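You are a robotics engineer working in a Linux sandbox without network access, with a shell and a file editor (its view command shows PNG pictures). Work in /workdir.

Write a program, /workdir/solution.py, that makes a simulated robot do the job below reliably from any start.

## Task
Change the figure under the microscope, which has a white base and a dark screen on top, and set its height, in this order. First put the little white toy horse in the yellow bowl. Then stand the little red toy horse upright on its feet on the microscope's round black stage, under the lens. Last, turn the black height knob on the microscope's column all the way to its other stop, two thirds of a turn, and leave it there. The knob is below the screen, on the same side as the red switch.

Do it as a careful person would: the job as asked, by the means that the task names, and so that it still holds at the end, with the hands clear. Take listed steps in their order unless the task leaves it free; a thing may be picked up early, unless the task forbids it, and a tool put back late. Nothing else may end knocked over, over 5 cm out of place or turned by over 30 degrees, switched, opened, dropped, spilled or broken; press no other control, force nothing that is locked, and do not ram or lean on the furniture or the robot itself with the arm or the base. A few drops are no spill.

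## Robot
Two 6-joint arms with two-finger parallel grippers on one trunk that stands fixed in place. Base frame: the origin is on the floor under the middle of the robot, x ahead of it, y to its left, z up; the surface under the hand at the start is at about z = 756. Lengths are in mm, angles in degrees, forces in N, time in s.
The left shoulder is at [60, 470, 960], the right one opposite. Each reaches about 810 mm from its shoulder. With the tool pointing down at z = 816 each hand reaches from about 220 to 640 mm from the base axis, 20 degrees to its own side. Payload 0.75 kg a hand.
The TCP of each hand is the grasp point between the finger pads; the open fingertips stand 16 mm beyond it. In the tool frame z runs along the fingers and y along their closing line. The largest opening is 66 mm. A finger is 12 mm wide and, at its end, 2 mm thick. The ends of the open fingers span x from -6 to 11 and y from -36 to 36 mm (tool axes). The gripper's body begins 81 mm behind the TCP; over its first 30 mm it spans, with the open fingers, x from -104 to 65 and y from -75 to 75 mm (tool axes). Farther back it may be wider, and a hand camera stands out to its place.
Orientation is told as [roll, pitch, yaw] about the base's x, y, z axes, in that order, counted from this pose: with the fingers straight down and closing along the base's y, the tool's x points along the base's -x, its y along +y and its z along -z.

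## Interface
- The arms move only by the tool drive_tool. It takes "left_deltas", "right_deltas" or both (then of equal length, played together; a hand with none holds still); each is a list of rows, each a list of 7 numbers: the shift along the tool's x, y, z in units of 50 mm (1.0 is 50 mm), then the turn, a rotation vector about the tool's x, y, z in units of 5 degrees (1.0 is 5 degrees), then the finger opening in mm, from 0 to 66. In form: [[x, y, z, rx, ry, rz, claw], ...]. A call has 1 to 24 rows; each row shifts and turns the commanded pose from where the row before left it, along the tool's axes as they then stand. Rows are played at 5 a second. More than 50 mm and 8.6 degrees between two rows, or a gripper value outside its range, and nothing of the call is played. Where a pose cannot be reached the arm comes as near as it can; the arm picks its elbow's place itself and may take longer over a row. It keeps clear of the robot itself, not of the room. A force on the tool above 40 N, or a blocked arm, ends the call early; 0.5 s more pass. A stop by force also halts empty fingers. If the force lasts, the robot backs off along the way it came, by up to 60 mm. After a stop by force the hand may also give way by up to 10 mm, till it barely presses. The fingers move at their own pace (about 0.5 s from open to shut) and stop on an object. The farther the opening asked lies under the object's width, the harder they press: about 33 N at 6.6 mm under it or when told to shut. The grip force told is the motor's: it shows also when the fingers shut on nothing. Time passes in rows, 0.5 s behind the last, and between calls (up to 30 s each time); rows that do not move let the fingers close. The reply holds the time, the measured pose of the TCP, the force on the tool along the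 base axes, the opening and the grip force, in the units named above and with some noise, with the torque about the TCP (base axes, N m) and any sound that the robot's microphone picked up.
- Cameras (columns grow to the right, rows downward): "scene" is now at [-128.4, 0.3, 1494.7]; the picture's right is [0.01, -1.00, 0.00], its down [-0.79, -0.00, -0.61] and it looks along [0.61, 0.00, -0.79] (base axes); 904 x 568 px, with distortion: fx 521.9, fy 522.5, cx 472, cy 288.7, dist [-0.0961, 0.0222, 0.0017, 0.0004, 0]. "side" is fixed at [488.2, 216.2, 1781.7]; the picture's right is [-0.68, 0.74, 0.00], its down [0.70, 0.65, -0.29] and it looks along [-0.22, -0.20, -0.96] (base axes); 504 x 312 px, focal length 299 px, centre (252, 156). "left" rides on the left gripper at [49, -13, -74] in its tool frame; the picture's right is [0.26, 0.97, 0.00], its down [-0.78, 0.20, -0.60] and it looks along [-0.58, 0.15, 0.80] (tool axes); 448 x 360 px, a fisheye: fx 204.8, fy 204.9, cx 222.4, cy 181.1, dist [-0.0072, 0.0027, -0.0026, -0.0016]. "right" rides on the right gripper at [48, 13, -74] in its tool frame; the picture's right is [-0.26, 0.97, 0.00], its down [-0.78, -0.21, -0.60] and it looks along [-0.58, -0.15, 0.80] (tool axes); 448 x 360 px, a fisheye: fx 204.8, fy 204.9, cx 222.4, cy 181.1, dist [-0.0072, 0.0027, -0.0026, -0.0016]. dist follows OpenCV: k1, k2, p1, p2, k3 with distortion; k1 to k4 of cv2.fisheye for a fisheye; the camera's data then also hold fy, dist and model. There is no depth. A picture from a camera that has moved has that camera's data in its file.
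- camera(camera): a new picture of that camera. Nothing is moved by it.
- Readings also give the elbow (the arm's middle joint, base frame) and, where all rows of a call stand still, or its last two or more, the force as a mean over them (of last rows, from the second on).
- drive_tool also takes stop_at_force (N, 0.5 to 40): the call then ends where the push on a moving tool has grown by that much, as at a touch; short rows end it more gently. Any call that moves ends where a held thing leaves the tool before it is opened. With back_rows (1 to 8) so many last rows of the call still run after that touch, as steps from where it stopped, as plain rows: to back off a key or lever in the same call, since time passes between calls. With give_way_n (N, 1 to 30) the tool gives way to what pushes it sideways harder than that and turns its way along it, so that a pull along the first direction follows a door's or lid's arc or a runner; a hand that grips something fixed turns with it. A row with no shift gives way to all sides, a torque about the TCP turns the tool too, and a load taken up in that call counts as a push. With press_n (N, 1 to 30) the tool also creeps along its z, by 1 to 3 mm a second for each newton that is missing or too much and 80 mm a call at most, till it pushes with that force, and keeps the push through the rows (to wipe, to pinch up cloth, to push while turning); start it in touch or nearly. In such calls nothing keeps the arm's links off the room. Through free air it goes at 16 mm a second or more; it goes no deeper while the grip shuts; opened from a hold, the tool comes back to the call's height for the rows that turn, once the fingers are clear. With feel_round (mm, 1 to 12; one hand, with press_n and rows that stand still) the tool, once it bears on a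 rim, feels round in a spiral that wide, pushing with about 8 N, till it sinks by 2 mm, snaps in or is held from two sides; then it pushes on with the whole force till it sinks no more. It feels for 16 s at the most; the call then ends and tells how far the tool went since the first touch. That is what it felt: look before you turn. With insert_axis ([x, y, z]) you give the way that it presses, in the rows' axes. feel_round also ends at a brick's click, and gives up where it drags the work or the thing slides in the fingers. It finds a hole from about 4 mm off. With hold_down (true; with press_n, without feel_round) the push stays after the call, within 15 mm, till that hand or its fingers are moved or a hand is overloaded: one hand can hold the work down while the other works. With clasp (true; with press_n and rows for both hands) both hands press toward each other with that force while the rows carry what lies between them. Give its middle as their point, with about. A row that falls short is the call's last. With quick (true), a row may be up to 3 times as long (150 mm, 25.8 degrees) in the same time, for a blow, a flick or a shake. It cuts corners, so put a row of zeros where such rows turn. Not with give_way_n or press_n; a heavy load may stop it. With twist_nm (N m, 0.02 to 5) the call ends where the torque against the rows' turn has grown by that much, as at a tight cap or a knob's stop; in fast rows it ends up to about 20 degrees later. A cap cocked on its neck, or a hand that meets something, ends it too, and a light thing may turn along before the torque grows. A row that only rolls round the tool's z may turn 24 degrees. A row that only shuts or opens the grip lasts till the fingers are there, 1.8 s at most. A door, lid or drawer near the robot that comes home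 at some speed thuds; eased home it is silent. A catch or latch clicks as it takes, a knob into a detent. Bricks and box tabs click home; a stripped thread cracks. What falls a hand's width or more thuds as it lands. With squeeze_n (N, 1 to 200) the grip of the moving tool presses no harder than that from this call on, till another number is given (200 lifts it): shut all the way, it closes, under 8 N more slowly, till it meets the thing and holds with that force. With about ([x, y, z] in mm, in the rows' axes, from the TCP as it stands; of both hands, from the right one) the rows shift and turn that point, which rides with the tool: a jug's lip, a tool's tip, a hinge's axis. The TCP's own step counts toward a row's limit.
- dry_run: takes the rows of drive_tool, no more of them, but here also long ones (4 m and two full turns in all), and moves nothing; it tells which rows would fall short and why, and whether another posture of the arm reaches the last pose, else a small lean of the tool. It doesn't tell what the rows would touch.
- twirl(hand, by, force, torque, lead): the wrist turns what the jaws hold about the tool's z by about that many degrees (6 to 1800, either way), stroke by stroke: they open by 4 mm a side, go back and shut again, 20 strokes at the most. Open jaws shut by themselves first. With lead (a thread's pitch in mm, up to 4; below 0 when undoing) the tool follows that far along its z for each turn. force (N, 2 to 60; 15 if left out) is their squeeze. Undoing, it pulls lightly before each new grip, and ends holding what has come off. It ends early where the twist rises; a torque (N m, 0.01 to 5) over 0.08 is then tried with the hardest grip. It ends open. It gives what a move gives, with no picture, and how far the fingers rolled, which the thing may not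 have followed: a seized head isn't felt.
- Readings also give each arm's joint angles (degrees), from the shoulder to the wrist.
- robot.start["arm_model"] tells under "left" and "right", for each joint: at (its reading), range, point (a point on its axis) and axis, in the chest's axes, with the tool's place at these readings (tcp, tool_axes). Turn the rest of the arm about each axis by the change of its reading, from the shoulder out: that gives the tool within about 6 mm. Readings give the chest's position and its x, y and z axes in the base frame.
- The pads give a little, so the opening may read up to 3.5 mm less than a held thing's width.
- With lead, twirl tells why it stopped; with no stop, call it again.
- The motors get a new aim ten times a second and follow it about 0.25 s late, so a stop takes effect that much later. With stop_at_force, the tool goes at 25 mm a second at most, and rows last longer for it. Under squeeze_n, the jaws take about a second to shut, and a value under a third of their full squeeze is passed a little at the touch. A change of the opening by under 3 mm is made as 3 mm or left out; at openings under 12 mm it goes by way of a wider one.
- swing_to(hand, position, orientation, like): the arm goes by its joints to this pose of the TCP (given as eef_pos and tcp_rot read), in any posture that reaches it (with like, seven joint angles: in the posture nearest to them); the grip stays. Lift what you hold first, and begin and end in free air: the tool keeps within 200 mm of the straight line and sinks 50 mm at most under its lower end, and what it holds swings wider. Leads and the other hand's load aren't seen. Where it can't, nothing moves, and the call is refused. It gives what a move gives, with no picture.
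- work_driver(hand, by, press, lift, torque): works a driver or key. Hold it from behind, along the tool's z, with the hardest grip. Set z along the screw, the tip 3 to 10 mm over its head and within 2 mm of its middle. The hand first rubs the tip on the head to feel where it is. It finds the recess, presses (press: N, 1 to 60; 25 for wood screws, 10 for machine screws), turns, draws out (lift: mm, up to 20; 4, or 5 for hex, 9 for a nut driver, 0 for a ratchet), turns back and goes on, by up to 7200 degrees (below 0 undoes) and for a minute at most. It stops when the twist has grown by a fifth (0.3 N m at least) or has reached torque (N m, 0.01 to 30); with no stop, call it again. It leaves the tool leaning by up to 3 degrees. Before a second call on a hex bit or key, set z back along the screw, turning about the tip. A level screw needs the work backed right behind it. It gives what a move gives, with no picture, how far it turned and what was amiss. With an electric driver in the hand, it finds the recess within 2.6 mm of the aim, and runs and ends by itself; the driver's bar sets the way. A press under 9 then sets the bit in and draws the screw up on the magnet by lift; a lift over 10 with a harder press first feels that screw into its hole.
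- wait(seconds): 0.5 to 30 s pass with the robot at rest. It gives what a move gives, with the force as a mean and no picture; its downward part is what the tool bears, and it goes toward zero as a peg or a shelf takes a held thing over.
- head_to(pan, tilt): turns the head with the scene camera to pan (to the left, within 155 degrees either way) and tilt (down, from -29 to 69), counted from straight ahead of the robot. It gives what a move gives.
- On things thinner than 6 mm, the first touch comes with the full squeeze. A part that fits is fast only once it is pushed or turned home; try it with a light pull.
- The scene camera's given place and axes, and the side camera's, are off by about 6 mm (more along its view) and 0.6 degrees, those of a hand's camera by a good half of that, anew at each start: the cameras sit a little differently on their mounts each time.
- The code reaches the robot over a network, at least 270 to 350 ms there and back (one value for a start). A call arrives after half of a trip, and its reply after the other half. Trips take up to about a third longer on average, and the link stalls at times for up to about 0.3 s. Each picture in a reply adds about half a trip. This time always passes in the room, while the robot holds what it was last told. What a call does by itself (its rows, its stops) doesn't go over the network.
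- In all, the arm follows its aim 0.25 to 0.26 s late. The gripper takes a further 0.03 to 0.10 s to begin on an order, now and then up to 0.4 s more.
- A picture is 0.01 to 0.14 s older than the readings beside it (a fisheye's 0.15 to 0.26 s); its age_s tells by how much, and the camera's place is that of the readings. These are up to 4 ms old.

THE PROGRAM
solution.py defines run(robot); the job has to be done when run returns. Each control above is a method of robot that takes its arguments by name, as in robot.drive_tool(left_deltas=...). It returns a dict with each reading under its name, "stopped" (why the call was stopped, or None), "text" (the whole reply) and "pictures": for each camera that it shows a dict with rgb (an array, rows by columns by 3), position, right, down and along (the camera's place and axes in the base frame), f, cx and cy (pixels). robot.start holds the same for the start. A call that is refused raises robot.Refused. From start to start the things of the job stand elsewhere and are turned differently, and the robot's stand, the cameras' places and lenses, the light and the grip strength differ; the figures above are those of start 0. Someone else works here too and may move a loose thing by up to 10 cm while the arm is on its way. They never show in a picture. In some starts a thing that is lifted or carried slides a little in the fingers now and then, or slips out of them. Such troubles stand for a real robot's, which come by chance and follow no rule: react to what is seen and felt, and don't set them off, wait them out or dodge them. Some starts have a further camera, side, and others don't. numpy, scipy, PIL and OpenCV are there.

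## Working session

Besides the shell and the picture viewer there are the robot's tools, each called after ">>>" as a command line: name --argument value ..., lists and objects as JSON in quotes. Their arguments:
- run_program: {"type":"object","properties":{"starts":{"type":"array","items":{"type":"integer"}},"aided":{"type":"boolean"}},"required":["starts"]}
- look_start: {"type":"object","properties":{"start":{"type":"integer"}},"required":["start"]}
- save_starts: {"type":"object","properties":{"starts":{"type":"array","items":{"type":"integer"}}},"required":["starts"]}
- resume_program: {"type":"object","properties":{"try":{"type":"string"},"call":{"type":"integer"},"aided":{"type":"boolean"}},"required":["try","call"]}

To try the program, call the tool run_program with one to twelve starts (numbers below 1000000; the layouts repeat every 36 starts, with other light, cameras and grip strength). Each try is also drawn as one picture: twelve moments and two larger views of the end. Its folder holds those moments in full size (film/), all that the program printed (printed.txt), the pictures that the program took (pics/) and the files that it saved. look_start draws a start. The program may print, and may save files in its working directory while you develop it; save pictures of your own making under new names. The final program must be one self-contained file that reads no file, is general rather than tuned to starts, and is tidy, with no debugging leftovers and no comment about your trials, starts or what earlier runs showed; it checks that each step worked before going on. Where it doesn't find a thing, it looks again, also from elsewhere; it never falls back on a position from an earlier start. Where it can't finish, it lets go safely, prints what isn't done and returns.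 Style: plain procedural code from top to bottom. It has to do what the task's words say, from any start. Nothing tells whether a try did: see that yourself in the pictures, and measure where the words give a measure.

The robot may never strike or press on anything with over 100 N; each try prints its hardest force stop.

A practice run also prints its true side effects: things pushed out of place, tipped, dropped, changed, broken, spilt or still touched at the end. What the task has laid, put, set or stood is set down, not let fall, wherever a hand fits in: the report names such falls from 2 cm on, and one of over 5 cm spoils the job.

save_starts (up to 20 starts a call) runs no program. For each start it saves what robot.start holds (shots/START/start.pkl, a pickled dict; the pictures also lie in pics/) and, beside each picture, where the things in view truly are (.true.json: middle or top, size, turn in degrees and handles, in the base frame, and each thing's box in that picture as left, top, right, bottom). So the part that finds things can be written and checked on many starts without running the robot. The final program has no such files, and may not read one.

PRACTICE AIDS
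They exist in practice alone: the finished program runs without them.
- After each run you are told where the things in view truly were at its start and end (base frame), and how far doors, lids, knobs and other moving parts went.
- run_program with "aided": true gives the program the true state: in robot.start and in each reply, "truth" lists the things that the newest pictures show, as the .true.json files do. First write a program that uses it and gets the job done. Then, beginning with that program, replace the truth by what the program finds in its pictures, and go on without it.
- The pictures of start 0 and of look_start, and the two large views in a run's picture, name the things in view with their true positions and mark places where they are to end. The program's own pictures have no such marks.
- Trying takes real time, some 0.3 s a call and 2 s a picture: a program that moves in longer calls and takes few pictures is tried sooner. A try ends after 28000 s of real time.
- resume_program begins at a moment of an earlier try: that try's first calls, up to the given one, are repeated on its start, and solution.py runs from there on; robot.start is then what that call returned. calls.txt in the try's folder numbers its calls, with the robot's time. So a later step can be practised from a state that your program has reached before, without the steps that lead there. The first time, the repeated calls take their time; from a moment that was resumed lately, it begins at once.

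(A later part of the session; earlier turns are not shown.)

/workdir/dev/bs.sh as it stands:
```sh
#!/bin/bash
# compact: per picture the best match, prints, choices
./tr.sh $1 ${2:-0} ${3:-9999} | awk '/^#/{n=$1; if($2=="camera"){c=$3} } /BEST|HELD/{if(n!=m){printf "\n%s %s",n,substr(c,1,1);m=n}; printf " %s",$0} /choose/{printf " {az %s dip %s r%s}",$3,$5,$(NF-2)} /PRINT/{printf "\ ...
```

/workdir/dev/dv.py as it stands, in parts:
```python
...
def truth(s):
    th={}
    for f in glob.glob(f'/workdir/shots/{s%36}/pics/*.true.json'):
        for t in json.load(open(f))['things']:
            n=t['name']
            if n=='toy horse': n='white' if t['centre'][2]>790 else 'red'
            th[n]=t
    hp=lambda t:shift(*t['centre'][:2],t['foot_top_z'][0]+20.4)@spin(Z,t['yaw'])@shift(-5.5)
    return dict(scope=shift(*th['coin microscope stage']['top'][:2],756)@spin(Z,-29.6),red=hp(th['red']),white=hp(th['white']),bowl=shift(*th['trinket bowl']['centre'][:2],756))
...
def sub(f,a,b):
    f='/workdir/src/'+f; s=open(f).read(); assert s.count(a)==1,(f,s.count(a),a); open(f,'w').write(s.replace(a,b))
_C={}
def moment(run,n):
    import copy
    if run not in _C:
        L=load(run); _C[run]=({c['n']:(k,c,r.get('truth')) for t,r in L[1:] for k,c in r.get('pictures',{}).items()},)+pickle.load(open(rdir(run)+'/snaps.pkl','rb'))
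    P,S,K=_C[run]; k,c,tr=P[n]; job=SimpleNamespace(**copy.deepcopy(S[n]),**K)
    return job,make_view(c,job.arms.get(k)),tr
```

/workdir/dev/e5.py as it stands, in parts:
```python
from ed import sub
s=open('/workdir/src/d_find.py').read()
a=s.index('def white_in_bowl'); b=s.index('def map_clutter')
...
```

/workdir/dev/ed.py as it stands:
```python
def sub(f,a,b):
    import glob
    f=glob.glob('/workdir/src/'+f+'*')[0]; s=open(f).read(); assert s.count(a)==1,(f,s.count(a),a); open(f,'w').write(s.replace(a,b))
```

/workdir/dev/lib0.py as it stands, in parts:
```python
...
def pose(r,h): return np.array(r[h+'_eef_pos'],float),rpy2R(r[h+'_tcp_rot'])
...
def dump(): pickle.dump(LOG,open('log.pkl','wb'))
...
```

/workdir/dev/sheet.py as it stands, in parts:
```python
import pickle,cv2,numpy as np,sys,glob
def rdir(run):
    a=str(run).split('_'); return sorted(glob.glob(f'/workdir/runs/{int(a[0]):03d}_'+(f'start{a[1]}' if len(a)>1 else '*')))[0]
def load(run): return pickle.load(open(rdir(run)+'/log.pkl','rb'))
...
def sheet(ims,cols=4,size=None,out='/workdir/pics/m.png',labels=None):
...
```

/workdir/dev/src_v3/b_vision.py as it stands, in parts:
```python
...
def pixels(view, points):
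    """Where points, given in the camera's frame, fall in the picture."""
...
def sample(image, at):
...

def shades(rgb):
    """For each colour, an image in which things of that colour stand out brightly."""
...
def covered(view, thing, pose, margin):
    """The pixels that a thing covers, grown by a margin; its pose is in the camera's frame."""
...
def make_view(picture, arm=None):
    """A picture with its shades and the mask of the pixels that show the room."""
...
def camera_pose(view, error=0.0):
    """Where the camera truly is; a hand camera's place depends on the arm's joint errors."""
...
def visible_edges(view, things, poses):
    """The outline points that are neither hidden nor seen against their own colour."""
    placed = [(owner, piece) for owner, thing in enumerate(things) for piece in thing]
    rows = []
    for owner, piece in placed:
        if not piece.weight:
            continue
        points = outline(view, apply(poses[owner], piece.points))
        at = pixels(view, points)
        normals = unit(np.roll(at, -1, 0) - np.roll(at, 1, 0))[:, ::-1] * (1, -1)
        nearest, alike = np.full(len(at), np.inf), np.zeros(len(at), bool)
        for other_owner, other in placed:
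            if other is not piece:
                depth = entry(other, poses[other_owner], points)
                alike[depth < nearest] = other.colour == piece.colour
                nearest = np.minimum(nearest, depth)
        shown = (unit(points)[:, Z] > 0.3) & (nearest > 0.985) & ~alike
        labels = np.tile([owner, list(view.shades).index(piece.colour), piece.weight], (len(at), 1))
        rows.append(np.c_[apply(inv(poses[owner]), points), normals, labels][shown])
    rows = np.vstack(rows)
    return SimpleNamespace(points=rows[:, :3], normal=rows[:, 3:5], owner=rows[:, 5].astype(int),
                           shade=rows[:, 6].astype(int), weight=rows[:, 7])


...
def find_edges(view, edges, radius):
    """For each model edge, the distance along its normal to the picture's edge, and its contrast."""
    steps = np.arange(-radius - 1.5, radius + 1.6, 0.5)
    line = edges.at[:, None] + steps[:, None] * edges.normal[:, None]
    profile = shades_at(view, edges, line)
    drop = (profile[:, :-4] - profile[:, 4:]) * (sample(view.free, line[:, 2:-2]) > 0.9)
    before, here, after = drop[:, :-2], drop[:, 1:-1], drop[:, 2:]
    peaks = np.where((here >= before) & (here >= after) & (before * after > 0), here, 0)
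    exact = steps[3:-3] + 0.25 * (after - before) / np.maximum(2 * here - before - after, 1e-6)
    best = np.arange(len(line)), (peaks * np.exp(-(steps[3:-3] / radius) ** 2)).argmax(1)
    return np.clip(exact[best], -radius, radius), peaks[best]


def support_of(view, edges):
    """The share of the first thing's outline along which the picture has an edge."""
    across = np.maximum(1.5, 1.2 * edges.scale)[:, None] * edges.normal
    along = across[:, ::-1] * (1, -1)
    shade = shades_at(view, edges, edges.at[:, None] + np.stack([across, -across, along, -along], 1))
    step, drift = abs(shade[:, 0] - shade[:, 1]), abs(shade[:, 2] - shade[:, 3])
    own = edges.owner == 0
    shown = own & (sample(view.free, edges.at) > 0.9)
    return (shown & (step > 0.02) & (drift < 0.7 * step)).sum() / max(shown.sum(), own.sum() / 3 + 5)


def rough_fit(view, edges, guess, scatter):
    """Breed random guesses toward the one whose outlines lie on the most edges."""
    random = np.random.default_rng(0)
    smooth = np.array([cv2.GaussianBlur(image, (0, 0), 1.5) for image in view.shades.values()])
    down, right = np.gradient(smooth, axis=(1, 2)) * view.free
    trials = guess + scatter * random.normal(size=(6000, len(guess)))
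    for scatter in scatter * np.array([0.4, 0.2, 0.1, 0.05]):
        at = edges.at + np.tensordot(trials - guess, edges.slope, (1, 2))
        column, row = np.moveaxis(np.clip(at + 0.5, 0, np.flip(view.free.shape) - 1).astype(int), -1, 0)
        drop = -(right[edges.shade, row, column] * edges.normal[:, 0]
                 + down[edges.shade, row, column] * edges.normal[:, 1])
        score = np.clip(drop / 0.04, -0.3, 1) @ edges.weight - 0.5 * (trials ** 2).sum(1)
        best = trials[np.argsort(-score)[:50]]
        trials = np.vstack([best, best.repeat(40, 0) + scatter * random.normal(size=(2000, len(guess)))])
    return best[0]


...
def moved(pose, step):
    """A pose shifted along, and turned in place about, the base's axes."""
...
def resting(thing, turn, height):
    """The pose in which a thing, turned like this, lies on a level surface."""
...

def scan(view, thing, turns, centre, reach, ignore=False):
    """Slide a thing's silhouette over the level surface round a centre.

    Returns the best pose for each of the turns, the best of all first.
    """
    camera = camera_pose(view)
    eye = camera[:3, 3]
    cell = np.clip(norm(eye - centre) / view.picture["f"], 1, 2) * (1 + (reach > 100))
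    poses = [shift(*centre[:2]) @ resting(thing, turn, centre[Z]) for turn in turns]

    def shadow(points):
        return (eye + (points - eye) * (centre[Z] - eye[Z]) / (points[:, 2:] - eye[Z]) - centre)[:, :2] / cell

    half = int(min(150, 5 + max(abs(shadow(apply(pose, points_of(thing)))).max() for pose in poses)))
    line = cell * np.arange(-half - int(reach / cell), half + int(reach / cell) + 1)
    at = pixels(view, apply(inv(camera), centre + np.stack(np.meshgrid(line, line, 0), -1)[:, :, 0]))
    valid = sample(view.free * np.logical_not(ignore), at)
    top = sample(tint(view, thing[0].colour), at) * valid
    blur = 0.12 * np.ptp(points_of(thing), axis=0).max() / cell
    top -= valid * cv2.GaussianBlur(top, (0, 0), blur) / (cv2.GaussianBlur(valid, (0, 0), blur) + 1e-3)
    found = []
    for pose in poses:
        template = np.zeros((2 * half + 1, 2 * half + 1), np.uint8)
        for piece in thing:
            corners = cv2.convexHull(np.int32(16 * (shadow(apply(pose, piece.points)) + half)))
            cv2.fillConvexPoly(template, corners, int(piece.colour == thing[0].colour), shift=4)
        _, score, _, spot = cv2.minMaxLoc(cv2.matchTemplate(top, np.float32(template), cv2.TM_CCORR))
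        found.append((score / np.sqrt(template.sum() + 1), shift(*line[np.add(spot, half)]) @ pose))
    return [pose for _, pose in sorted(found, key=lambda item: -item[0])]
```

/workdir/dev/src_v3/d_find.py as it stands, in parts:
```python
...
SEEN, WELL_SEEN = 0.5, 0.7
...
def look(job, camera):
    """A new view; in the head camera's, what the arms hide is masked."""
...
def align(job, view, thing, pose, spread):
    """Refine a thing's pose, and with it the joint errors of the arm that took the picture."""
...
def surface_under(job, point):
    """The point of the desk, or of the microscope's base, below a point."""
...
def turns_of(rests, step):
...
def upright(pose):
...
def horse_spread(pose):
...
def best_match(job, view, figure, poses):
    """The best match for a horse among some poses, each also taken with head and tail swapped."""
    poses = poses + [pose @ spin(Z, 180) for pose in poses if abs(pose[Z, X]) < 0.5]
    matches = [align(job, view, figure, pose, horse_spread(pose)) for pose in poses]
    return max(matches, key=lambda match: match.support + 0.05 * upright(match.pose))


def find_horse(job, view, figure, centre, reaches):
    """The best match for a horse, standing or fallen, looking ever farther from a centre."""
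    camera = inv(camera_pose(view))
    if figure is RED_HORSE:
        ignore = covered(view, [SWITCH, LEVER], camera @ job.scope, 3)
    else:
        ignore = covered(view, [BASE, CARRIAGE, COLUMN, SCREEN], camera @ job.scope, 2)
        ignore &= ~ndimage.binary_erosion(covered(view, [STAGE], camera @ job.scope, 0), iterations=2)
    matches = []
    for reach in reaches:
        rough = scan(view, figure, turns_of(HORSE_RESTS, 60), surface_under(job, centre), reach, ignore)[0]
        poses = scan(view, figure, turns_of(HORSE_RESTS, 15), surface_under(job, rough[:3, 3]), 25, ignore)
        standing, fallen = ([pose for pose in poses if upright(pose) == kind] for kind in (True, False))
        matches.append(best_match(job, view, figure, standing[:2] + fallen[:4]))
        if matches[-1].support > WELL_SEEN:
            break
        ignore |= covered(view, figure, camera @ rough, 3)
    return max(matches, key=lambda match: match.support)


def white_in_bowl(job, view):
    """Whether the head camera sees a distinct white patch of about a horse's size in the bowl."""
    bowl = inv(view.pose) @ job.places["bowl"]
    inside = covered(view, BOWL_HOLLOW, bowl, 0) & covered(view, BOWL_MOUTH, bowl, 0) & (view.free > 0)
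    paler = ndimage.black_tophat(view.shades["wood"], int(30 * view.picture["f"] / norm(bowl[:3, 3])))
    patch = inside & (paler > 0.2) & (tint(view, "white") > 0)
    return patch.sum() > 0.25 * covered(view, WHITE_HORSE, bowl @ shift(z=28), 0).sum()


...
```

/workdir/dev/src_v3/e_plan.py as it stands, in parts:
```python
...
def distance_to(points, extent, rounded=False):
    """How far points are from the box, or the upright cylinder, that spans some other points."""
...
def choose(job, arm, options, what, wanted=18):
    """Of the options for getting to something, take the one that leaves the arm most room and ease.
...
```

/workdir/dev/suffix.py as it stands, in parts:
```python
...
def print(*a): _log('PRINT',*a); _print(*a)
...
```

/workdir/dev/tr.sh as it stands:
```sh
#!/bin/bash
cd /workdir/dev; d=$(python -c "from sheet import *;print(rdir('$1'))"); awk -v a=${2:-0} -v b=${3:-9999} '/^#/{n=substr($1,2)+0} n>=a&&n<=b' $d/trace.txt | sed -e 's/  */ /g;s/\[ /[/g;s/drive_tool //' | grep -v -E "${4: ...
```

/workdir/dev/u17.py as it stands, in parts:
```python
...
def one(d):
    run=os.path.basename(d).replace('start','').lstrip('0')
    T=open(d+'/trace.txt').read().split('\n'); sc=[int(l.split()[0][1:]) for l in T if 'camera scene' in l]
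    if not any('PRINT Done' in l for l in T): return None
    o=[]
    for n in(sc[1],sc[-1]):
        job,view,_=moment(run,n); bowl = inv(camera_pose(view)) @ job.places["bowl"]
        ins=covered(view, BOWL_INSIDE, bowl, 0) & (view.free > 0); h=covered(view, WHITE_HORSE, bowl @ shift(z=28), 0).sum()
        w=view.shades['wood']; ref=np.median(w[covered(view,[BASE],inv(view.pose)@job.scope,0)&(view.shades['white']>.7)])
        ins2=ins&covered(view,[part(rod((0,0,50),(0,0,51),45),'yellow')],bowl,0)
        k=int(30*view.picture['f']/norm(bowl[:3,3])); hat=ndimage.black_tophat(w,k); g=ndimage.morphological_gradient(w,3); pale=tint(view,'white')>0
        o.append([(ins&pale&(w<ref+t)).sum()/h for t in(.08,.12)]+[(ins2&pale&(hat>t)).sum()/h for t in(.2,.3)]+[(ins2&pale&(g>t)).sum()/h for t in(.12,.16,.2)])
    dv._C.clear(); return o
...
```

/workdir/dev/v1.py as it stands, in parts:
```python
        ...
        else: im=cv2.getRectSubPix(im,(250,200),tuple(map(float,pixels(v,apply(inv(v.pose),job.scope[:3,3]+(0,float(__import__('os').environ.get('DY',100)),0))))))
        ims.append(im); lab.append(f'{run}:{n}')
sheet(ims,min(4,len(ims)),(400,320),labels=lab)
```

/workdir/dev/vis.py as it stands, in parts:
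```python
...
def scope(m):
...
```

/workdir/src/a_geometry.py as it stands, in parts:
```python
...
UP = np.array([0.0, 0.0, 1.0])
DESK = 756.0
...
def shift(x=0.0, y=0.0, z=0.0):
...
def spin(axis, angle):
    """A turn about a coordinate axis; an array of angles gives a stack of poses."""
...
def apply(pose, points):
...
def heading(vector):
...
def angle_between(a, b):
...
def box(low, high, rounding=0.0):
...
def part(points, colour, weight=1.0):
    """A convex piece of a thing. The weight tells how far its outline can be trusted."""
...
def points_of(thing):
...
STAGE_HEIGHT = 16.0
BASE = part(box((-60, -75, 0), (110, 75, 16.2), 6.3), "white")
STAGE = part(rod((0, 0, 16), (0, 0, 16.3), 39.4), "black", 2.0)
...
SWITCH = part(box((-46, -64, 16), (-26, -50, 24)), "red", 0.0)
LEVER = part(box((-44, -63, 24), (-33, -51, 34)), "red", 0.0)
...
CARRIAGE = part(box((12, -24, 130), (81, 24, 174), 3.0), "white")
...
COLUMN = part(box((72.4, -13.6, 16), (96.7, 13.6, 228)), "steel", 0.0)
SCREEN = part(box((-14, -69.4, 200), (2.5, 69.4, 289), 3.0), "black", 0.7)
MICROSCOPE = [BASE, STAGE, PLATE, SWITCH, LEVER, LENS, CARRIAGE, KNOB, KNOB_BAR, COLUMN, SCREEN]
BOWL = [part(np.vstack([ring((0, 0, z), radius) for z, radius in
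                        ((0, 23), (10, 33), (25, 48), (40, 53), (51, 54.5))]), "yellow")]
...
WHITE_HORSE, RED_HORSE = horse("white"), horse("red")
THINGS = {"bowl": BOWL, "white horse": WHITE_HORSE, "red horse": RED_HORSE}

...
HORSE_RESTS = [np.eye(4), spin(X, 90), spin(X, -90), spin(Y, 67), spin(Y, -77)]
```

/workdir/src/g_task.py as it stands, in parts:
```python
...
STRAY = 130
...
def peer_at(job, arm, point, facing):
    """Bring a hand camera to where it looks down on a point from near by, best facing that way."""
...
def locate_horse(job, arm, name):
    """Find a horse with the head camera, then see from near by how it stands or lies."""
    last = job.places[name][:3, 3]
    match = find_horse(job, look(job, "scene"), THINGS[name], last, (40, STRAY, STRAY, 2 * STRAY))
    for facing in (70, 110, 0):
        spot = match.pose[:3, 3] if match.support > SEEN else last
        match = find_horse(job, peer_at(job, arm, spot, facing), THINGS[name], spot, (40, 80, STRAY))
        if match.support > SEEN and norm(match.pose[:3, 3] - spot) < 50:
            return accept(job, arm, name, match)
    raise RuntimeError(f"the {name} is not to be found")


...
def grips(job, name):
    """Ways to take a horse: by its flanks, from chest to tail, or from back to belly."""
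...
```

```bash
cd /workdir/dev; ./bs.sh 22_183 0 30; cat > ts.py <<'E'
from dv import *
import dv
S=[]
def add(run,n,name,nominal=False):
    job,v,tr=moment(run,n)
    if nominal: c=np.array([0,5.5,39.]); yaw=90; tilt=0
    else:
        P=dv._C[run][0]; 
        def get(test):
            for m in sorted(P,key=lambda m:abs(m-n)):
                for t in P[m][2]:
                    if test(t): return t
        st=np.array(get(lambda t:'stage' in t['name'])['top'])-(0,0,16)
        t=get(lambda t:t['name']=='toy horse' and (t['centre'][1]>st[1]-90)==(name=='white horse')); c=t['centre']-st; yaw=t['yaw']; tilt=t['tilt']
    job.clutter=None; S.append((run,n,name,job,v.picture,v.arm,c,yaw,tilt))
for run in('22_72','22_109','22_146','22_183'):
    moment(run,6); ns=sorted(dv._C[run][0])[-4:]
    for n in ns: add(run,n,'white horse')
for run,ns in(('21_25',(38,41,43,58)),('21_7',(40,)),('21_8',(59,62))):
    for n in ns: add(run,n,'white horse')
for n in(184,187,219,222,6,156): add('21_8',n,'red horse')
for run in '21_8 22_183 19_24 19_3621 19_7222 19_14400 19_28804 19_36006'.split():
    moment(run,6); P=dv._C[run][0]
    add(run,7,'white horse',True); add(run,[int(l.split()[0][1:]) for l in open(rdir(run)+'/trace.txt') if 'camera left peer_at' in l][0],'white horse',True); dv._C.clear()
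pickle.dump(S,open('ts.pkl','wb'))
ims=[];lab=[]
for run,n,name,job,pic,arm,c,yaw,tilt in S[:20]:
    v=make_view(pic,arm); p=apply(inv(camera_pose(v)),job.scope[:3,3]+c); u=pixels(v,p); r=int(60*pic['f']/norm(p))
    g=np.repeat(np.uint8(np.clip(ndimage.morphological_gradient(v.shades['white'],3)*3000,0,255))[...,None],3,2)
    for a in(pic['rgb'],g):
        im=cv2.getRectSubPix(a,(2*r,2*r),tuple(map(float,u))); ims.append(im[::-1,::-1] if arm else im); lab.append(f'{run}:{n}' if a is not g else '')
sheet(ims,8,(180,180),labels=lab)
E
python ts.py
```

```text
#6 s [391 -274 778] y150 t0 0.82
#7 s [504 -23 794] y89 t0 0.92 {az -20 dip 35 r[77]}
#10 l [521 -27 780] y80 t89 0.94
#10 Trouble: the hand cannot get to the white horse
#17 s [505 -23 794] y90 t0 0.92 {az -20 dip 35 r[51]}
#20 l [502 -23 794] y93 t0 0.89 {az -74 dip 28 r[10]}
#23 l [503 -23 794] y90 t0 0.78
```

View /workdir/pics/m.png

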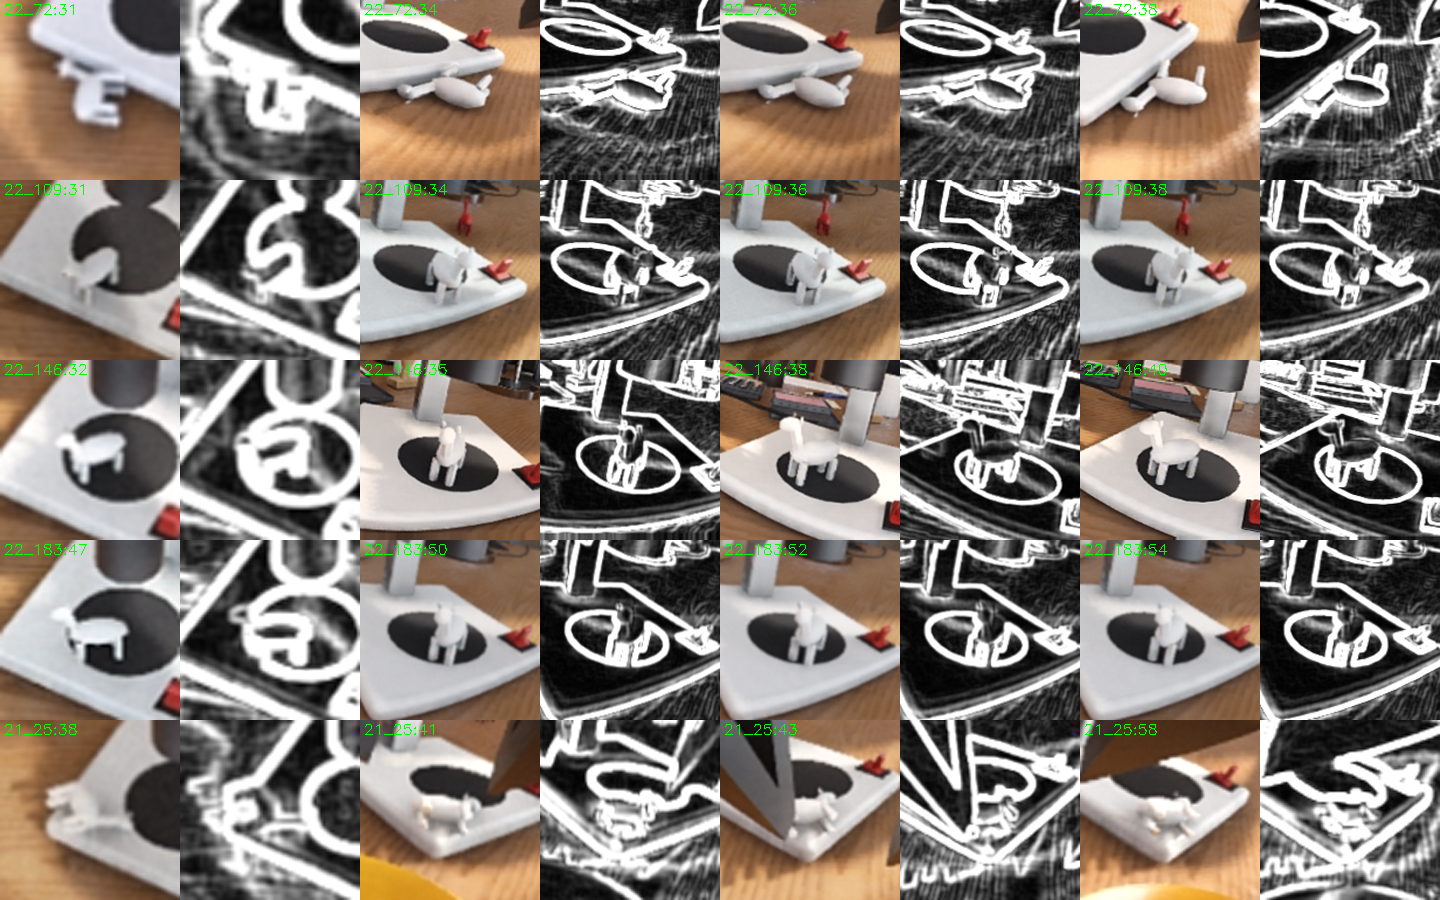

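```bash
cd /workdir/dev; cat > e7.py <<'E'
from ed import sub
sub('b','''    """The outline points that are neither hidden nor seen against their own colour."""''','''    """The outline points that are not hidden; against another thing of their colour, they are faint."""''')
sub('b','''        nearest, alike = np.full(len(at), np.inf), np.zeros(len(at), bool)
''','''        nearest, alike = np.full(len(at), np.inf), np.full(len(at), -1)
''')
sub('b','alike[depth < nearest] = other.colour == piece.colour','alike[depth < nearest] = other_owner if other.colour == piece.colour else -1')
sub('b','& ~alike','& (alike != owner)')
sub('b','normals, labels][shown])','normals, labels, alike >= 0][shown])')
sub('b','weight=rows[:, 7])','weight=rows[:, 7], faint=rows[:, 8] > 0)')
sub('b','''    before, here, after =''','''    drop[edges.faint] = abs(drop[edges.faint])
    before, here, after =''')
sub('b','''        score = np.clip(drop''','''        drop[:, edges.faint] = 1.5 * abs(drop[:, edges.faint])
        score = np.clip(drop''')
sub('b','''    return (shown & (step > 0.02) & (drift < 0.7 * step)).sum() / max(shown.sum(), own.sum() / 3 + 5)''','''    sharp = (step > np.where(edges.faint, 0.01, 0.02)) & (drift < 0.7 * step)
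    return (shown & sharp).sum() / max(shown.sum(), own.sum() / 3 + 5)''')
sub('b','''def scan(view''','''def grain(image, faintest):
    """The directions of an image's edges as doubled angles, whichever side is the brighter."""
    down, right = np.gradient(cv2.GaussianBlur(np.float32(image), (0, 0), 0.7))
    return np.dstack([right ** 2 - down ** 2, 2 * right * down] / (right ** 2 + down ** 2 + faintest ** 2))


def scan(view''')
sub('b','''    found = []
''','''    top = np.dstack([top, GW * grain(sample(view.shades[thing[0].colour], at), GF) * sample(view.free, at)[..., None]])
    found = []
''')
sub('b','''        _, score, _, spot = cv2.minMaxLoc(cv2.matchTemplate(top, np.float32(template), cv2.TM_CCORR))''','''        layers = np.dstack([template, grain(template, 0.25)])
        _, score, _, spot = cv2.minMaxLoc(cv2.matchTemplate(np.float32(top), np.float32(layers), cv2.TM_CCORR))''')
sub('b','def grain(','GW, GF = 0.3, 0.008\n\n\ndef grain(')
s=open('/workdir/src/d_find.py').read()
a=s.index('def find_horse'); b=s.index('def white_in_bowl')
s=s[:a]+'''def surface_behind(job, view, pose):
    """Where a horse seen at a pose truly rests: the line of sight meets the base before the desk."""
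    middle = pose[:3, 3]
    sight = middle - camera_pose(view)[:3, 3]
    foot = apply(pose, points_of(RED_HORSE))[:, Z].min()
    high, low = (middle + sight * (level - foot) / sight[Z] for level in (DESK + STAGE_HEIGHT, DESK))
    return max(np.r_[low[:2], DESK], surface_under(job, high), key=lambda spot: spot[Z])


def find_horse(job, view, figure, areas):
    """The best match for a horse, standing or fallen; each area is a centre and a reach."""
    camera = inv(camera_pose(view))
    if figure is RED_HORSE:
        ignore = covered(view, [SWITCH, LEVER], camera @ job.scope, 3)
    else:
        ignore = covered(view, [BASE, CARRIAGE, COLUMN, SCREEN], camera @ job.scope, 2)
        ignore &= ~ndimage.binary_erosion(covered(view, [STAGE], camera @ job.scope, 0), iterations=2)
        ignore |= covered(view, BOWL, camera @ job.places["bowl"], 2)
    matches = []
    for centre, reach in areas:
        rough = scan(view, figure, turns_of(HORSE_RESTS, 30), surface_under(job, centre), reach, ignore)[0]
        poses = scan(view, figure, turns_of(HORSE_RESTS, 15), surface_behind(job, view, rough), 40, ignore)
        standing, fallen = ([pose for pose in poses if upright(pose) == kind] for kind in (True, False))
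        matches.append(best_match(job, view, figure, standing[:2] + fallen[:4]))
        if matches[-1].support > WELL_SEEN:
            break
        ignore |= covered(view, figure, camera @ rough, 3)
    return max(matches, key=lambda match: match.support)


'''+s[b:]
open('/workdir/src/d_find.py','w').write(s)
E
python e7.py; cat > t1.py <<'E'
from dv import *
import dv
from multiprocessing import Pool
cv2.setNumThreads(1)
for a in sys.argv[2:]: exec(a,dv.__dict__)
S=pickle.load(open('ts.pkl','rb'))
def one(i):
    run,n,name,job,pic,arm,c,yaw,tilt=S[i]; v=make_view(pic,arm); r=np.random.default_rng(i); t=time.time()
    p=job.scope[:3,3]+c; reach=40 if arm else 130
    m=find_horse(job,v,THINGS[name],[(p+r.uniform(-.5,.5,3)*reach,reach)])
    e=apply(m.pose,(5.5,0,2.2))-p; dy=(heading(m.pose[:,X])-yaw+180)%360-180; dt=angle_between(m.pose[:3,Z],UP)-tilt
    ok=norm(e)<10 and abs(dy)<20 and abs(dt)<20
    return ok,f"{'' if ok else 'BAD '}{run}:{n}{'h' if arm else 's'} {m.support:.2f}"+('' if ok else f" e{norm(e):.0f} y{dy:.0f} t{dt:.0f}"),time.time()-t
R=Pool(2).map(one,eval(sys.argv[1])); print(sum(r[0] for r in R),'/',len(R),round(np.mean([r[2] for r in R]),1),' | '.join(r[1] for r in R))
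E
OMP_NUM_THREADS=1 python t1.py "range(len(S))"
```

```text
multiprocessing.pool.RemoteTraceback: 
"""
Traceback (most recent call last):
  File "/workdir/dev/t1.py", line 9, in one
    p=job.scope[:3,3]+c; reach=40 if arm else 130
      ~~~~~~~~~^^^^^^
TypeError: 'NoneType' object is not subscriptable
"""

The above exception was the direct cause of the following exception:

Traceback (most recent call last):
  File "/workdir/dev/t1.py", line 14, in <module>
    R=Pool(2).map(one,eval(sys.argv[1])); print(sum(r[0] for r in R),'/',len(R),round(np.mean([r[2] for r in R]),1),' | '.join(r[1] for r in R))
TypeError: 'NoneType' object is not subscriptable
```

```bash
cd /workdir/dev; sed -i 's/222,6,156/222,153,156/' ts.py; python ts.py; OMP_NUM_THREADS=1 python t1.py "range(len(S))"; OMP_NUM_THREADS=1 python t1.py "range(len(S))" GW=0
```

```text
36 / 45 6.1 BAD 22_72:31s 0.62 e182 y-5 t-97 | 22_72:34h 0.86 | 22_72:36h 0.84 | 22_72:38h 0.89 | BAD 22_109:31s 0.30 e151 y47 t0 | 22_109:34h 0.72 | 22_109:36h 0.69 | 22_109:38h 0.72 | BAD 22_146:32s 0.27 e119 y49 t0 | 22_146:35h 0.87 | 22_146:38h 0.83 | 22_146:40h 0.88 | 22_183:47s 0.83 | 22_183:50h 0.81 | 22_183:52h 0.79 | 22_183:54h 0.84 | BAD 21_25:38s 0.48 e130 y-26 t-97 | 21_25:41h 0.68 | BAD 21_25:43h 0.43 e43 y24 t-97 | BAD 21_25:58h 0.57 e35 y-179 t-23 | 21_7:40s 0.75 | 21_8:59s 0.66 | 21_8:62h 0.68 | 21_8:184s 0.66 | 21_8:187h 0.92 | 21_8:219s 0.61 | 21_8:222h 0.88 | 21_8:153s 0.82 | 21_8:156h 0.98 | 21_8:7s 0.89 | BAD 21_8:10h 0.75 e29 y169 t90 | BAD 22_183:7s 0.00 e135 y-90 t0 | 22_183:10h 0.75 | 19_24:7s 0.79 | 19_24:10h 0.92 | 19_3621:7s 0.88 | 19_3621:10h 0.71 | 19_7222:7s 0.91 | 19_7222:10h 0.76 | 19_14400:7s 0.88 | 19_14400:10h 0.73 | 19_28804:7s 0.80 | 19_28804:10h 0.72 | BAD 19_36006:7s 0.00 e116 y-90 t0 | 19_36006:10h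 0.79
38 / 45 6.3 22_72:31s 0.71 | 22_72:34h 0.86 | 22_72:36h 0.84 | 22_72:38h 0.89 | 22_109:31s 0.64 | 22_109:34h 0.70 | BAD 22_109:36h 0.57 e22 y-30 t0 | 22_109:38h 0.71 | 22_146:32s 0.85 | 22_146:35h 0.87 | 22_146:38h 0.83 | 22_146:40h 0.88 | 22_183:47s 0.83 | 22_183:50h 0.81 | 22_183:52h 0.79 | 22_183:54h 0.84 | BAD 21_25:38s 0.52 e159 y-99 t-7 | 21_25:41h 0.68 | BAD 21_25:43h 0.70 e10 y-64 t-97 | BAD 21_25:58h 0.57 e5 y96 t-7 | 21_7:40s 0.75 | 21_8:59s 0.66 | BAD 21_8:62h 0.69 e10 y4 t-6 | 21_8:184s 0.66 | 21_8:187h 0.92 | 21_8:219s 0.65 | 21_8:222h 0.88 | 21_8:153s 0.82 | 21_8:156h 0.96 | 21_8:7s 0.89 | BAD 21_8:10h 0.76 e29 y166 t89 | 22_183:7s 0.91 | 22_183:10h 0.73 | 19_24:7s 0.81 | 19_24:10h 0.92 | 19_3621:7s 0.79 | 19_3621:10h 0.71 | 19_7222:7s 0.91 | BAD 19_7222:10h 0.76 e29 y165 t88 | 19_14400:7s 0.88 | 19_14400:10h 0.73 | 19_28804:7s 0.80 | 19_28804:10h 0.72 | 19_36006:7s 0.82 | 19_36006:10h 0.79
```

```bash
cd /workdir/dev; cat > e8.py <<'E'
from ed import sub
sub('a','''# A horse rests on its feet, on either side, on its nose or on its tail.
HORSE_RESTS = [np.eye(4), spin(X, 90), spin(X, -90), spin(Y, 67), spin(Y, -77)]''','''# A horse rests on its feet or on either side.
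HORSE_RESTS = [np.eye(4), spin(X, 95), spin(X, -95)]''')
sub('b','reach, ignore=False):','reach, ignore=False, plain=False):')
sub('b','* sample(view.free, at)[..., None]','* sample(view.free * plain, at)[..., None]')
sub('d','''    if figure is RED_HORSE:
''','''    plain = covered(view, [BASE_TOP], camera @ job.scope, 0) & ~covered(view, MICROSCOPE[1:], camera @ job.scope, 2)
    if figure is RED_HORSE:
''')
sub('d','reach, ignore)[0]','reach, ignore, plain)[0]')
sub('d','40, ignore)','40, ignore, plain)')
sub('a','STAGE = ','BASE_TOP = part(box((-54, -69, 15), (104, 69, 16)), "white")\nSTAGE = ')
E
python e8.py; sed -i "s/for r in R))$/for r in R if not r[0] or len(sys.argv)<3))/" t1.py; for g in 0.3 0.7; do OMP_NUM_THREADS=1 python t1.py "range(len(S))" GW=$g; done;  OMP_NUM_THREADS=1 python t1.py "range(len(S))" GW=.5 GF=.004
```

```text
33 / 45 6.4 BAD 22_72:31s 0.49 e120 y71 t-97 | BAD 22_109:31s 0.51 e105 y-180 t95 | BAD 21_7:40s 0.62 e133 y-30 t-2 | BAD 21_8:62h 0.71 e11 y3 t-3 | BAD 21_8:7s 0.56 e18 y150 t96 | BAD 22_183:7s 0.48 e26 y16 t0 | BAD 19_24:7s 0.64 e44 y165 t95 | BAD 19_3621:7s 0.61 e19 y12 t95 | BAD 19_7222:7s 0.54 e89 y-104 t95 | BAD 19_14400:7s 0.59 e91 y-120 t95 | BAD 19_28804:7s 0.54 e66 y90 t0 | BAD 19_36006:7s 0.58 e19 y149 t96
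29 / 45 6.4 BAD 22_72:31s 0.49 e120 y71 t-97 | BAD 22_109:31s 0.51 e105 y-180 t95 | BAD 22_146:32s 0.59 e44 y-148 t0 | BAD 22_183:47s 0.62 e20 y4 t94 | BAD 21_7:40s 0.62 e133 y-30 t-2 | BAD 21_8:62h 0.71 e11 y3 t-3 | BAD 21_8:7s 0.45 e47 y-119 t0 | BAD 21_8:10h 0.73 e29 y167 t95 | BAD 22_183:7s 0.42 e50 y156 t95 | BAD 19_24:7s 0.59 e42 y179 t95 | BAD 19_3621:7s 0.38 e20 y-154 t95 | BAD 19_3621:10h 0.65 e28 y168 t94 | BAD 19_7222:7s 0.54 e89 y-104 t95 | BAD 19_14400:7s 0.59 e91 y-120 t95 | BAD 19_28804:7s 0.54 e66 y90 t0 | BAD 19_36006:7s 0.59 e19 y150 t96
31 / 45 6.2 BAD 22_72:31s 0.49 e120 y71 t-97 | BAD 22_109:31s 0.51 e109 y138 t95 | BAD 22_146:32s 0.48 e61 y90 t95 | BAD 22_183:47s 0.62 e20 y4 t94 | BAD 21_7:40s 0.63 e132 y-42 t-2 | BAD 21_8:62h 0.71 e11 y3 t-3 | BAD 21_8:7s 0.49 e44 y149 t95 | BAD 22_183:7s 0.38 e57 y-131 t0 | BAD 19_24:7s 0.51 e71 y120 t0 | BAD 19_3621:7s 0.37 e53 y-104 t0 | BAD 19_7222:7s 0.59 e90 y-104 t95 | BAD 19_14400:7s 0.48 e95 y-106 t95 | BAD 19_28804:7s 0.54 e65 y90 t0 | BAD 19_36006:7s 0.56 e19 y149 t96
```

```bash
cd /workdir/dev; cat > e9.py <<'E'
from ed import sub
s=open('/workdir/src/d_find.py').read()
a=s.index('def find_horse'); b=s.index('def white_in_bowl')
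s=s[:a]+'''def find_horse(job, view, figure, centre, reaches):
    """The best match for a horse, standing or fallen, looking ever farther from a centre."""
    camera = inv(camera_pose(view))
    scope = camera @ job.scope
    if figure is RED_HORSE:
        ignore, plains = covered(view, [SWITCH, LEVER], scope, 3), [False]
    else:
        ignore = covered(view, [BASE, CARRIAGE, COLUMN, SCREEN], scope, 2)
        ignore &= ~ndimage.binary_erosion(covered(view, [STAGE], scope, 0), iterations=2)
        ignore |= covered(view, BOWL, camera @ job.places["bowl"], 2)
        bare = covered(view, [BASE_TOP], scope, 0) & ~covered(view, MICROSCOPE[1:], scope, 2)
        plains = [False, ndimage.binary_erosion(bare)]
    matches = []
    for reach, plain in product(reaches, plains):
        rough = scan(view, figure, turns_of(HORSE_RESTS, 30), surface_under(job, centre), reach, ignore, plain)[0]
        poses = scan(view, figure, turns_of(HORSE_RESTS, 15), surface_behind(job, view, rough), 35, ignore, plain)
        standing, fallen = ([pose for pose in poses if upright(pose) == kind] for kind in (True, False))
        matches.append(best_match(job, view, figure, standing[:2] + fallen[:4]))
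        if matches[-1].support > WELL_SEEN:
            break
        if reach > 100:
            ignore |= covered(view, figure, camera @ rough, 3)
    return max(matches, key=lambda match: match.support)


'''+s[b:]
open('/workdir/src/d_find.py','w').write(s)
sub('b','GW, GF = 0.3, 0.008\n\n\n','')
sub('b','''    top = np.dstack([top, GW * grain(sample(view.shades[thing[0].colour], at), GF) * sample(view.free * plain, at)[..., None]])
''','''    faint = grain(sample(view.shades["white"], at), 0.008) * sample(view.free * plain, at)[..., None]
    top = np.dstack([top, 0.3 * faint]).astype(np.float32)
''')
sub('b','''        layers = np.dstack([template, grain(template, 0.25)])
''','''        layers = np.dstack([template, grain(template, 0.25)]).astype(np.float32)
''')
sub('b','np.float32(top), np.float32(layers)','top, layers')
sub('b','''    Returns the best pose for each''','''    Colour counts where it is not to be ignored, and faint edges count on plain ground.
    Returns the best pose for each''')
sub('g','''        match = find_horse(job, peer_at(job, arm, spot, facing), THINGS[name], spot, (40, 80, STRAY))
''','''        view = peer_at(job, arm, spot, facing)
        as_seen = best_match(job, view, THINGS[name], [match.pose])
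        afresh = find_horse(job, view, THINGS[name], spot, (40, STRAY))
        match = as_seen if as_seen.support + 0.15 * (match.support > WELL_SEEN) > afresh.support else afresh
''')
sub('d','poses = poses + [pose @ spin(Z, 180) for pose in poses if abs(pose[Z, X]) < 0.5]','poses = poses + [pose @ spin(Z, 180) @ spin(X, 0 if upright(pose) else -10 * pose[Z, Y]) for pose in poses]')
E
python e9.py;  OMP_NUM_THREADS=1 python t1.py "range(len(S))"; python - <<'E'
from dv import *
for p in HORSE_RESTS[1:]:
    q=p @ spin(Z, 180) @ spin(X, -10 * p[Z, Y]); print(angle_between(q[:3,Z],UP),angle_between((p@spin(Z,180))[:3,Z],UP))
E
```

```text
104.96194698091746 95.0
104.96194698091746 95.0multiprocessing.pool.RemoteTraceback: 
"""
Traceback (most recent call last):
  File "/workdir/dev/t1.py", line 10, in one
    m=find_horse(job,v,THINGS[name],[(p+r.uniform(-.5,.5,3)*reach,reach)])
TypeError: find_horse() missing 1 required positional argument: 'reaches'
"""

The above exception was the direct cause of the following exception:

Traceback (most recent call last):
  File "/workdir/dev/t1.py", line 14, in <module>
    R=Pool(2).map(one,eval(sys.argv[1])); print(sum(r[0] for r in R),'/',len(R),round(np.mean([r[2] for r in R]),1),' | '.join(r[1] for r in R if not r[0] or len(sys.argv)<3))
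TypeError: find_horse() missing 1 required positional argument: 'reaches'
```

```bash
cd /workdir/dev; python - <<'E'
from ed import sub
sub('d',' @ spin(X, 0 if upright(pose) else -10 * pose[Z, Y])','')
E
sed -i 's/\[(p+r.uniform(-.5,.5,3)\*reach,reach)\]/p+r.uniform(-.5,.5,3)*reach,[reach]/' t1.py; OMP_NUM_THREADS=1 python t1.py "range(len(S))"; cat > t2.py <<'E'
# close-up aligns and holds of the white horse: new support and accuracy
from dv import *
import dv
from multiprocessing import Pool
cv2.setNumThreads(1)
def one(run):
    T=open(rdir(run)+'/trace.txt').read().split('\n'); o=[]
    for n in [int(l.split()[0][1:]) for l in T if 'camera left pick_up' in l]:
        job,v,_=moment(run,n); tp=shift(*job.scope[:3,3])@shift(0,0,36.4)@spin(Z,90); r=np.random.default_rng(n)
        g=moved(tp,np.r_[r.normal(size=2)*1.5,0,0,0,r.normal()*3]); m=align(job,v,WHITE_HORSE,g,.6*horse_spread(g))
        o.append(f"{m.support:.2f}({(m.pose-tp)[0,3]:.1f},{(m.pose-tp)[1,3]:.1f},{heading(m.pose[:,X])-90:.0f})")
    dv._C.clear(); return run+' '+' '.join(o)
print('\n'.join(Pool(2).map(one,'18_20 19_24 19_25 19_3621 19_7222 19_10823 19_14400 19_18001 19_21602 19_25203 19_28804 19_32405 19_36006 16_16 16_17'.split())))
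E
OMP_NUM_THREADS=1 python t2.py
```

```text
43 / 45 7.5 22_72:31s 0.73 | 22_72:34h 0.86 | 22_72:36h 0.83 | 22_72:38h 0.86 | 22_109:31s 0.64 | 22_109:34h 0.70 | 22_109:36h 0.70 | 22_109:38h 0.71 | 22_146:32s 0.85 | 22_146:35h 0.87 | 22_146:38h 0.83 | 22_146:40h 0.88 | 22_183:47s 0.83 | 22_183:50h 0.81 | 22_183:52h 0.79 | 22_183:54h 0.84 | 21_25:38s 0.63 | 21_25:41h 0.70 | 21_25:43h 0.72 | 21_25:58h 0.60 | 21_7:40s 0.72 | 21_8:59s 0.67 | BAD 21_8:62h 0.71 e11 y3 t-3 | 21_8:184s 0.76 | 21_8:187h 0.90 | 21_8:219s 0.63 | 21_8:222h 0.86 | 21_8:153s 0.82 | 21_8:156h 0.96 | 21_8:7s 0.89 | 21_8:10h 0.68 | 22_183:7s 0.91 | 22_183:10h 0.73 | 19_24:7s 0.81 | 19_24:10h 0.92 | BAD 19_3621:7s 0.85 e20 y-0 t96 | 19_3621:10h 0.71 | 19_7222:7s 0.91 | 19_7222:10h 0.76 | 19_14400:7s 0.88 | 19_14400:10h 0.73 | 19_28804:7s 0.80 | 19_28804:10h 0.72 | 19_36006:7s 0.82 | 19_36006:10h 0.79
18_20 0.81(0.2,-0.2,0) 0.81(0.5,-1.5,-0) 0.52(-1.4,-1.9,-3) 0.53(-1.6,-3.5,-3)
19_24 0.76(-0.2,0.6,1) 0.81(0.8,-1.4,0) 0.58(-1.3,-0.8,11)
19_25 0.79(0.0,-1.0,2) 0.82(0.5,-0.7,1) 0.53(-0.5,0.5,3)
19_3621 0.82(1.8,-0.1,-1) 0.79(2.1,-0.4,-2) 0.72(0.6,-0.1,-2) 0.73(1.0,-0.1,-3) 0.66(1.0,-0.2,-2)
19_7222 0.79(1.2,-1.5,0) 0.78(0.8,-0.4,1) 0.62(1.5,-1.3,1) 0.53(-0.4,-1.1,-2) 0.64(1.3,-1.3,1)
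19_10823 0.72(2.3,-3.8,1) 0.82(-0.3,-1.0,1) 0.66(0.5,-0.6,1)
19_14400 0.71(1.9,-3.7,1) 0.72(-1.0,-0.6,1) 0.53(-1.1,-1.9,6)
19_18001 0.80(2.1,-3.6,1) 0.75(0.2,-1.1,1) 0.60(-0.4,0.3,4)
19_21602 0.78(2.1,-3.7,1) 0.73(-0.8,-0.8,2) 0.69(-1.0,0.7,3) 0.55(-2.2,-1.9,-2) 0.70(0.2,-0.8,2)
19_25203 0.76(2.3,-3.5,-1) 0.81(0.5,-1.1,0) 0.33(-2.0,-0.1,0)
19_28804 0.79(1.1,-1.7,1) 0.80(0.3,-0.3,2) 0.67(0.3,-0.1,2) 0.71(0.3,-1.1,2)
19_32405 0.72(0.0,-0.7,1) 0.80(0.2,-0.5,1) 0.55(-0.6,0.2,3)
19_36006 0.74(2.0,-3.2,1) 0.79(-0.8,-0.3,1) 0.64(-0.7,-0.6,1) 0.58(-0.1,0.0,1)
16_16 0.77(-0.2,-0.3,0) 0.74(0.6,-0.5,1) 0.47(0.5,4.8,-13) 0.39(-1.3,-1.5,0)
16_17 0.70(1.9,-4.0,-1) 0.75(0.2,-0.9,1) 0.66(0.5,-1.3,1) 0.58(0.3,-0.6,1)
```

```bash
cd /workdir/dev; python - <<'E'
from ed import sub
sub('g','''    last = job.places[name][:3, 3]
    match = find_horse(job, look(job, "scene"), THINGS[name], last, (40, STRAY, STRAY, 2 * STRAY))
''','''    figure, last, overview = THINGS[name], job.places[name][:3, 3], look(job, "scene")
    match = find_horse(job, overview, figure, last, (40, STRAY, 2 * STRAY))
''')
sub('g','''        as_seen = best_match(job, view, THINGS[name], [match.pose])
        afresh = find_horse(job, view, THINGS[name], spot, (40, STRAY))
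        match = as_seen if as_seen.support + 0.15 * (match.support > WELL_SEEN) > afresh.support else afresh
''','''        matches = best_match(job, view, figure, [match.pose]), find_horse(job, view, figure, spot, (40, STRAY))
        match = max(matches, key=lambda near: 2 * near.support
                    + align(job, overview, figure, near.pose, horse_spread(near.pose)).support)
''')
E
cat > t3.py <<'E'
from dv import *
import dv
from multiprocessing import Pool
job,v,_=moment('21_7',40); side=sys.argv[1]; arm=job.arms[side]; name=arm.horse; arm.opening=50.; dv._C.clear()
if side=='right': job.places['white horse']=job.places['bowl']
def one(i):
    r=np.random.default_rng(i)
    while 1:
        p=job.scope[:3,3]+(r.uniform(-110,50),-arm.side*r.uniform(-10,230),0); s=surface_under(job,p)
        pose=shift(*s)@resting(RED_HORSE,spin(Z,r.uniform(0,360))@HORSE_RESTS[r.integers(1,3)],0); pts=apply(pose,points_of(RED_HORSE))
        b=apply(inv(job.places['bowl']),pts); l=apply(inv(job.scope),pts)
        if (norm(b[:,:2],axis=1)>25+b[:,2]).all() and distance_to(l,BASE.points).min()>-1 and distance_to(l,SWITCH.points).min()>0: break
    job.places[name]=pose; t=time.time(); loc=(p-job.scope[:3,3]).round()[:2].astype(int)
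    try: c=choose(job,arm,grips(job,name),name); h=inv(c[0])@pose; return 1,f"{loc}{'B'*int(s[2]>757)} {'XYZ'[abs(h[1,:3]).argmax()]}{np.degrees(np.arctan2(-c[0][2,2],-c[0][2,0])):.0f}",time.time()-t
    except RuntimeError: return 0,f"{loc}{'B'*int(s[2]>757)} NONE bowl{norm((pose-job.places['bowl'])[:2,3]):.0f}",time.time()-t
R=Pool(2).map(one,range(40)); print(sum(r[0] for r in R),round(np.max([r[2] for r in R]),1),' '.join(r[1] for r in R).replace('[ ','[').replace('  ',' '))
E
OMP_NUM_THREADS=1 python t3.py left; OMP_NUM_THREADS=1 python t3.py right; ./bs.sh 21_10823 28 200 | cut -c1-200
```

```text
31 0.9 [-8 55]B Z32 [-45 122] Z45 [-68 62] X45 [-96 47] X60 [41 113] X100 [-101  82] X110 [-24 72]B Z120 [-65 51] Z60 [-50 16]B X45 [29 59]B NONE bowl159 [43 40]B NONE bowl182 [-89 110] X75 [-92 205] NONE bowl71 [-98 217] NONE bowl78 [-7 122] Z90 [-19 25]B X32 [-11 -5]B Z32 [25 29]B X32 [45 125] X75 [-24 65]B Z45 [-65 101] X60 [15 135] NONE bowl83 [24 2]B X30 [ 1 144] NONE bowl70 [-57 87] Z45 [-110  36] X60 [-31 46]B X120 [2 65]B X45 [-102  69] X110 [-102 112] X90 [-72 93] X75 [35 6]B NONE bowl211 [-84 127] X60 [-39 126] X60 [-109 199] X60 [-56 100] Z60 [-81 86] X110 [ 3 149] NONE bowl66 [-32 50]B X45 [-30 119] NONE bowl91
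37 0.9 [-8 -55]B X32 [-28 -218] X120 [-14 -165] X120 [-96 -47] X110 [-82 -199] X120 [ 19 -184] X120 [-24 -72]B X32 [-10 -205] X110 [-58 -227] X120 [29 -59]B Z32 [43 -40]B NONE bowl258 [-89 -110] X120 [-70 -217] X120 [ 28 -195] X75 [23 -77]B Z45 [ 1 -186] X110 [-11  5]B X25 [25 -29]B NONE bowl243 [-46 -162] X120 [-43 -212] X120 [-65 -101] X120 [ 15 -135] X120 [-37 -227] X120 [ 1 -144] X60 [-57 -87] X45 [-110 -36] X120 [ 20 -122] Z45 [ 2 -65]B Z32 [ 26 -202] X75 [-102 -112] X120 [-72 -93] X120 [35 -6]B NONE bowl223 [-84 -127] X45 [-39 -126] X120 [-109 -199] X120 [-56 -100] X120 [-81 -86] X45 [ 3 -149] X60 [-32 -50]B X32 [-30 -119] X120

#28 Trouble: held thing left
#30 Trouble: the white horse slipped out of the fingers
#38 s [463 184 774] y-124 t67 0.46 [482 214 764] y137 t91 0.7 {az -60 dip 50 r[51]}
#41 l [486 211 764] y120 t90 0.44 [453 268 764] y-135 t90 0.47 [555 90 778] y137 t0 0.46 {az -100 dip 50 r[50]}
#43 l [394 122 778] y135 t0 0.0 [368 154 778] y-133 t0 0.33 [506 197 764] y-17 t90 0.43 {az -80 dip 50 r[51]}
#45 l [415 183 778] y90 t0 0.0 [511 192 764] y-31 t88 0.45 [337 170 781] y121 t77 0.37
#45 Trouble: the white horse is not to be found
#53 s [463 183 774] y-124 t67 0.5 [482 214 764] y136 t91 0.68 [383 250 778] y-77 t0 0.0 [636 234 764] y121 t90 0.43 {az -60 dip 50 r[51]}
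#56 l [487 204 764] y130 t89 0.47 [445 260 774] y-75 t67 0.55 [553 92 774] y-58 t68 0.47 {az -100 dip 50 r[43]}
#58 l [445 266 781] y-86 t76 0.7
#59 Trouble: the hand cannot get to the white horse
#67 s [482 214 764] y136 t91 0.72 {az -60 dip 50 r[51]}
#70 l [486 208 764] y120 t91 0.49 [447 259 774] y-78 t66 0.52 [563 82 778] y90 t0 0.54 {az -40 dip 35 r[43]}
#73 l [560 93 778] y-94 t0 0.52 [633 156 778] y-16 t0 0.44 [626 209 774] y-136 t66 0.39
#74 Trouble: the hand cannot get to the white horse
#82 s [557 116 778] y75 t0 0.47 [482 214 764] y136 t91 0.7 {az -60 dip 50 r[51]}
#85 l [485 210 764] y122 t91 0.49 [445 262 774] y-74 t67 0.63 [553 90 778] y135 t0 0.46 {az -100 dip 50 r[43]}
#87 l [444 266 781] y-83 t76 0.71
#88 Trouble: the hand cannot get to the white horse
#96 s [482 214 764] y136 t91 0.7 {az -60 dip 50 r[51]}
#99 l [479 216 774] y58 t66 0.5 [445 260 774] y-75 t67 0.56 [577 50 764] y-29 t90 0.43 {az -100 dip 65 r[46]}
#101 l [444 256 778] y81 t0 0.56 [480 214 764] y135 t94 0.68 [468 213 764] y-168 t90 0.48 {az -80 dip 65 r[36]}
#103 l [480 211 764] y136 t93 0.82 {az -44 dip 90 r[12]}
#111 l [480 212 764 ] y136 t93 0.93
#123 Trouble: the white horse slipped out of the fingers
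#131 s [476 216 764] y159 t90 0.7 [605 231 778] y-151 t0 0.5 [384 246 778] y-75 t0 0.0 [740 134 774] y-6 t67 0.7 {az -60 dip 50 r[51]}
#134 l [486 213 764] y40 t89 0.48 [442 265 774] y-69 t67 0.61 [552 98 774] y90 t67 0.53 {az -100 dip 50 r[43]}
#136 l [442 265 781] y-87 t77 0.72
#137 Trouble: the hand cannot get to the white horse
#141 Not done: putting the white horse in the bowl; standing the red horse 
```

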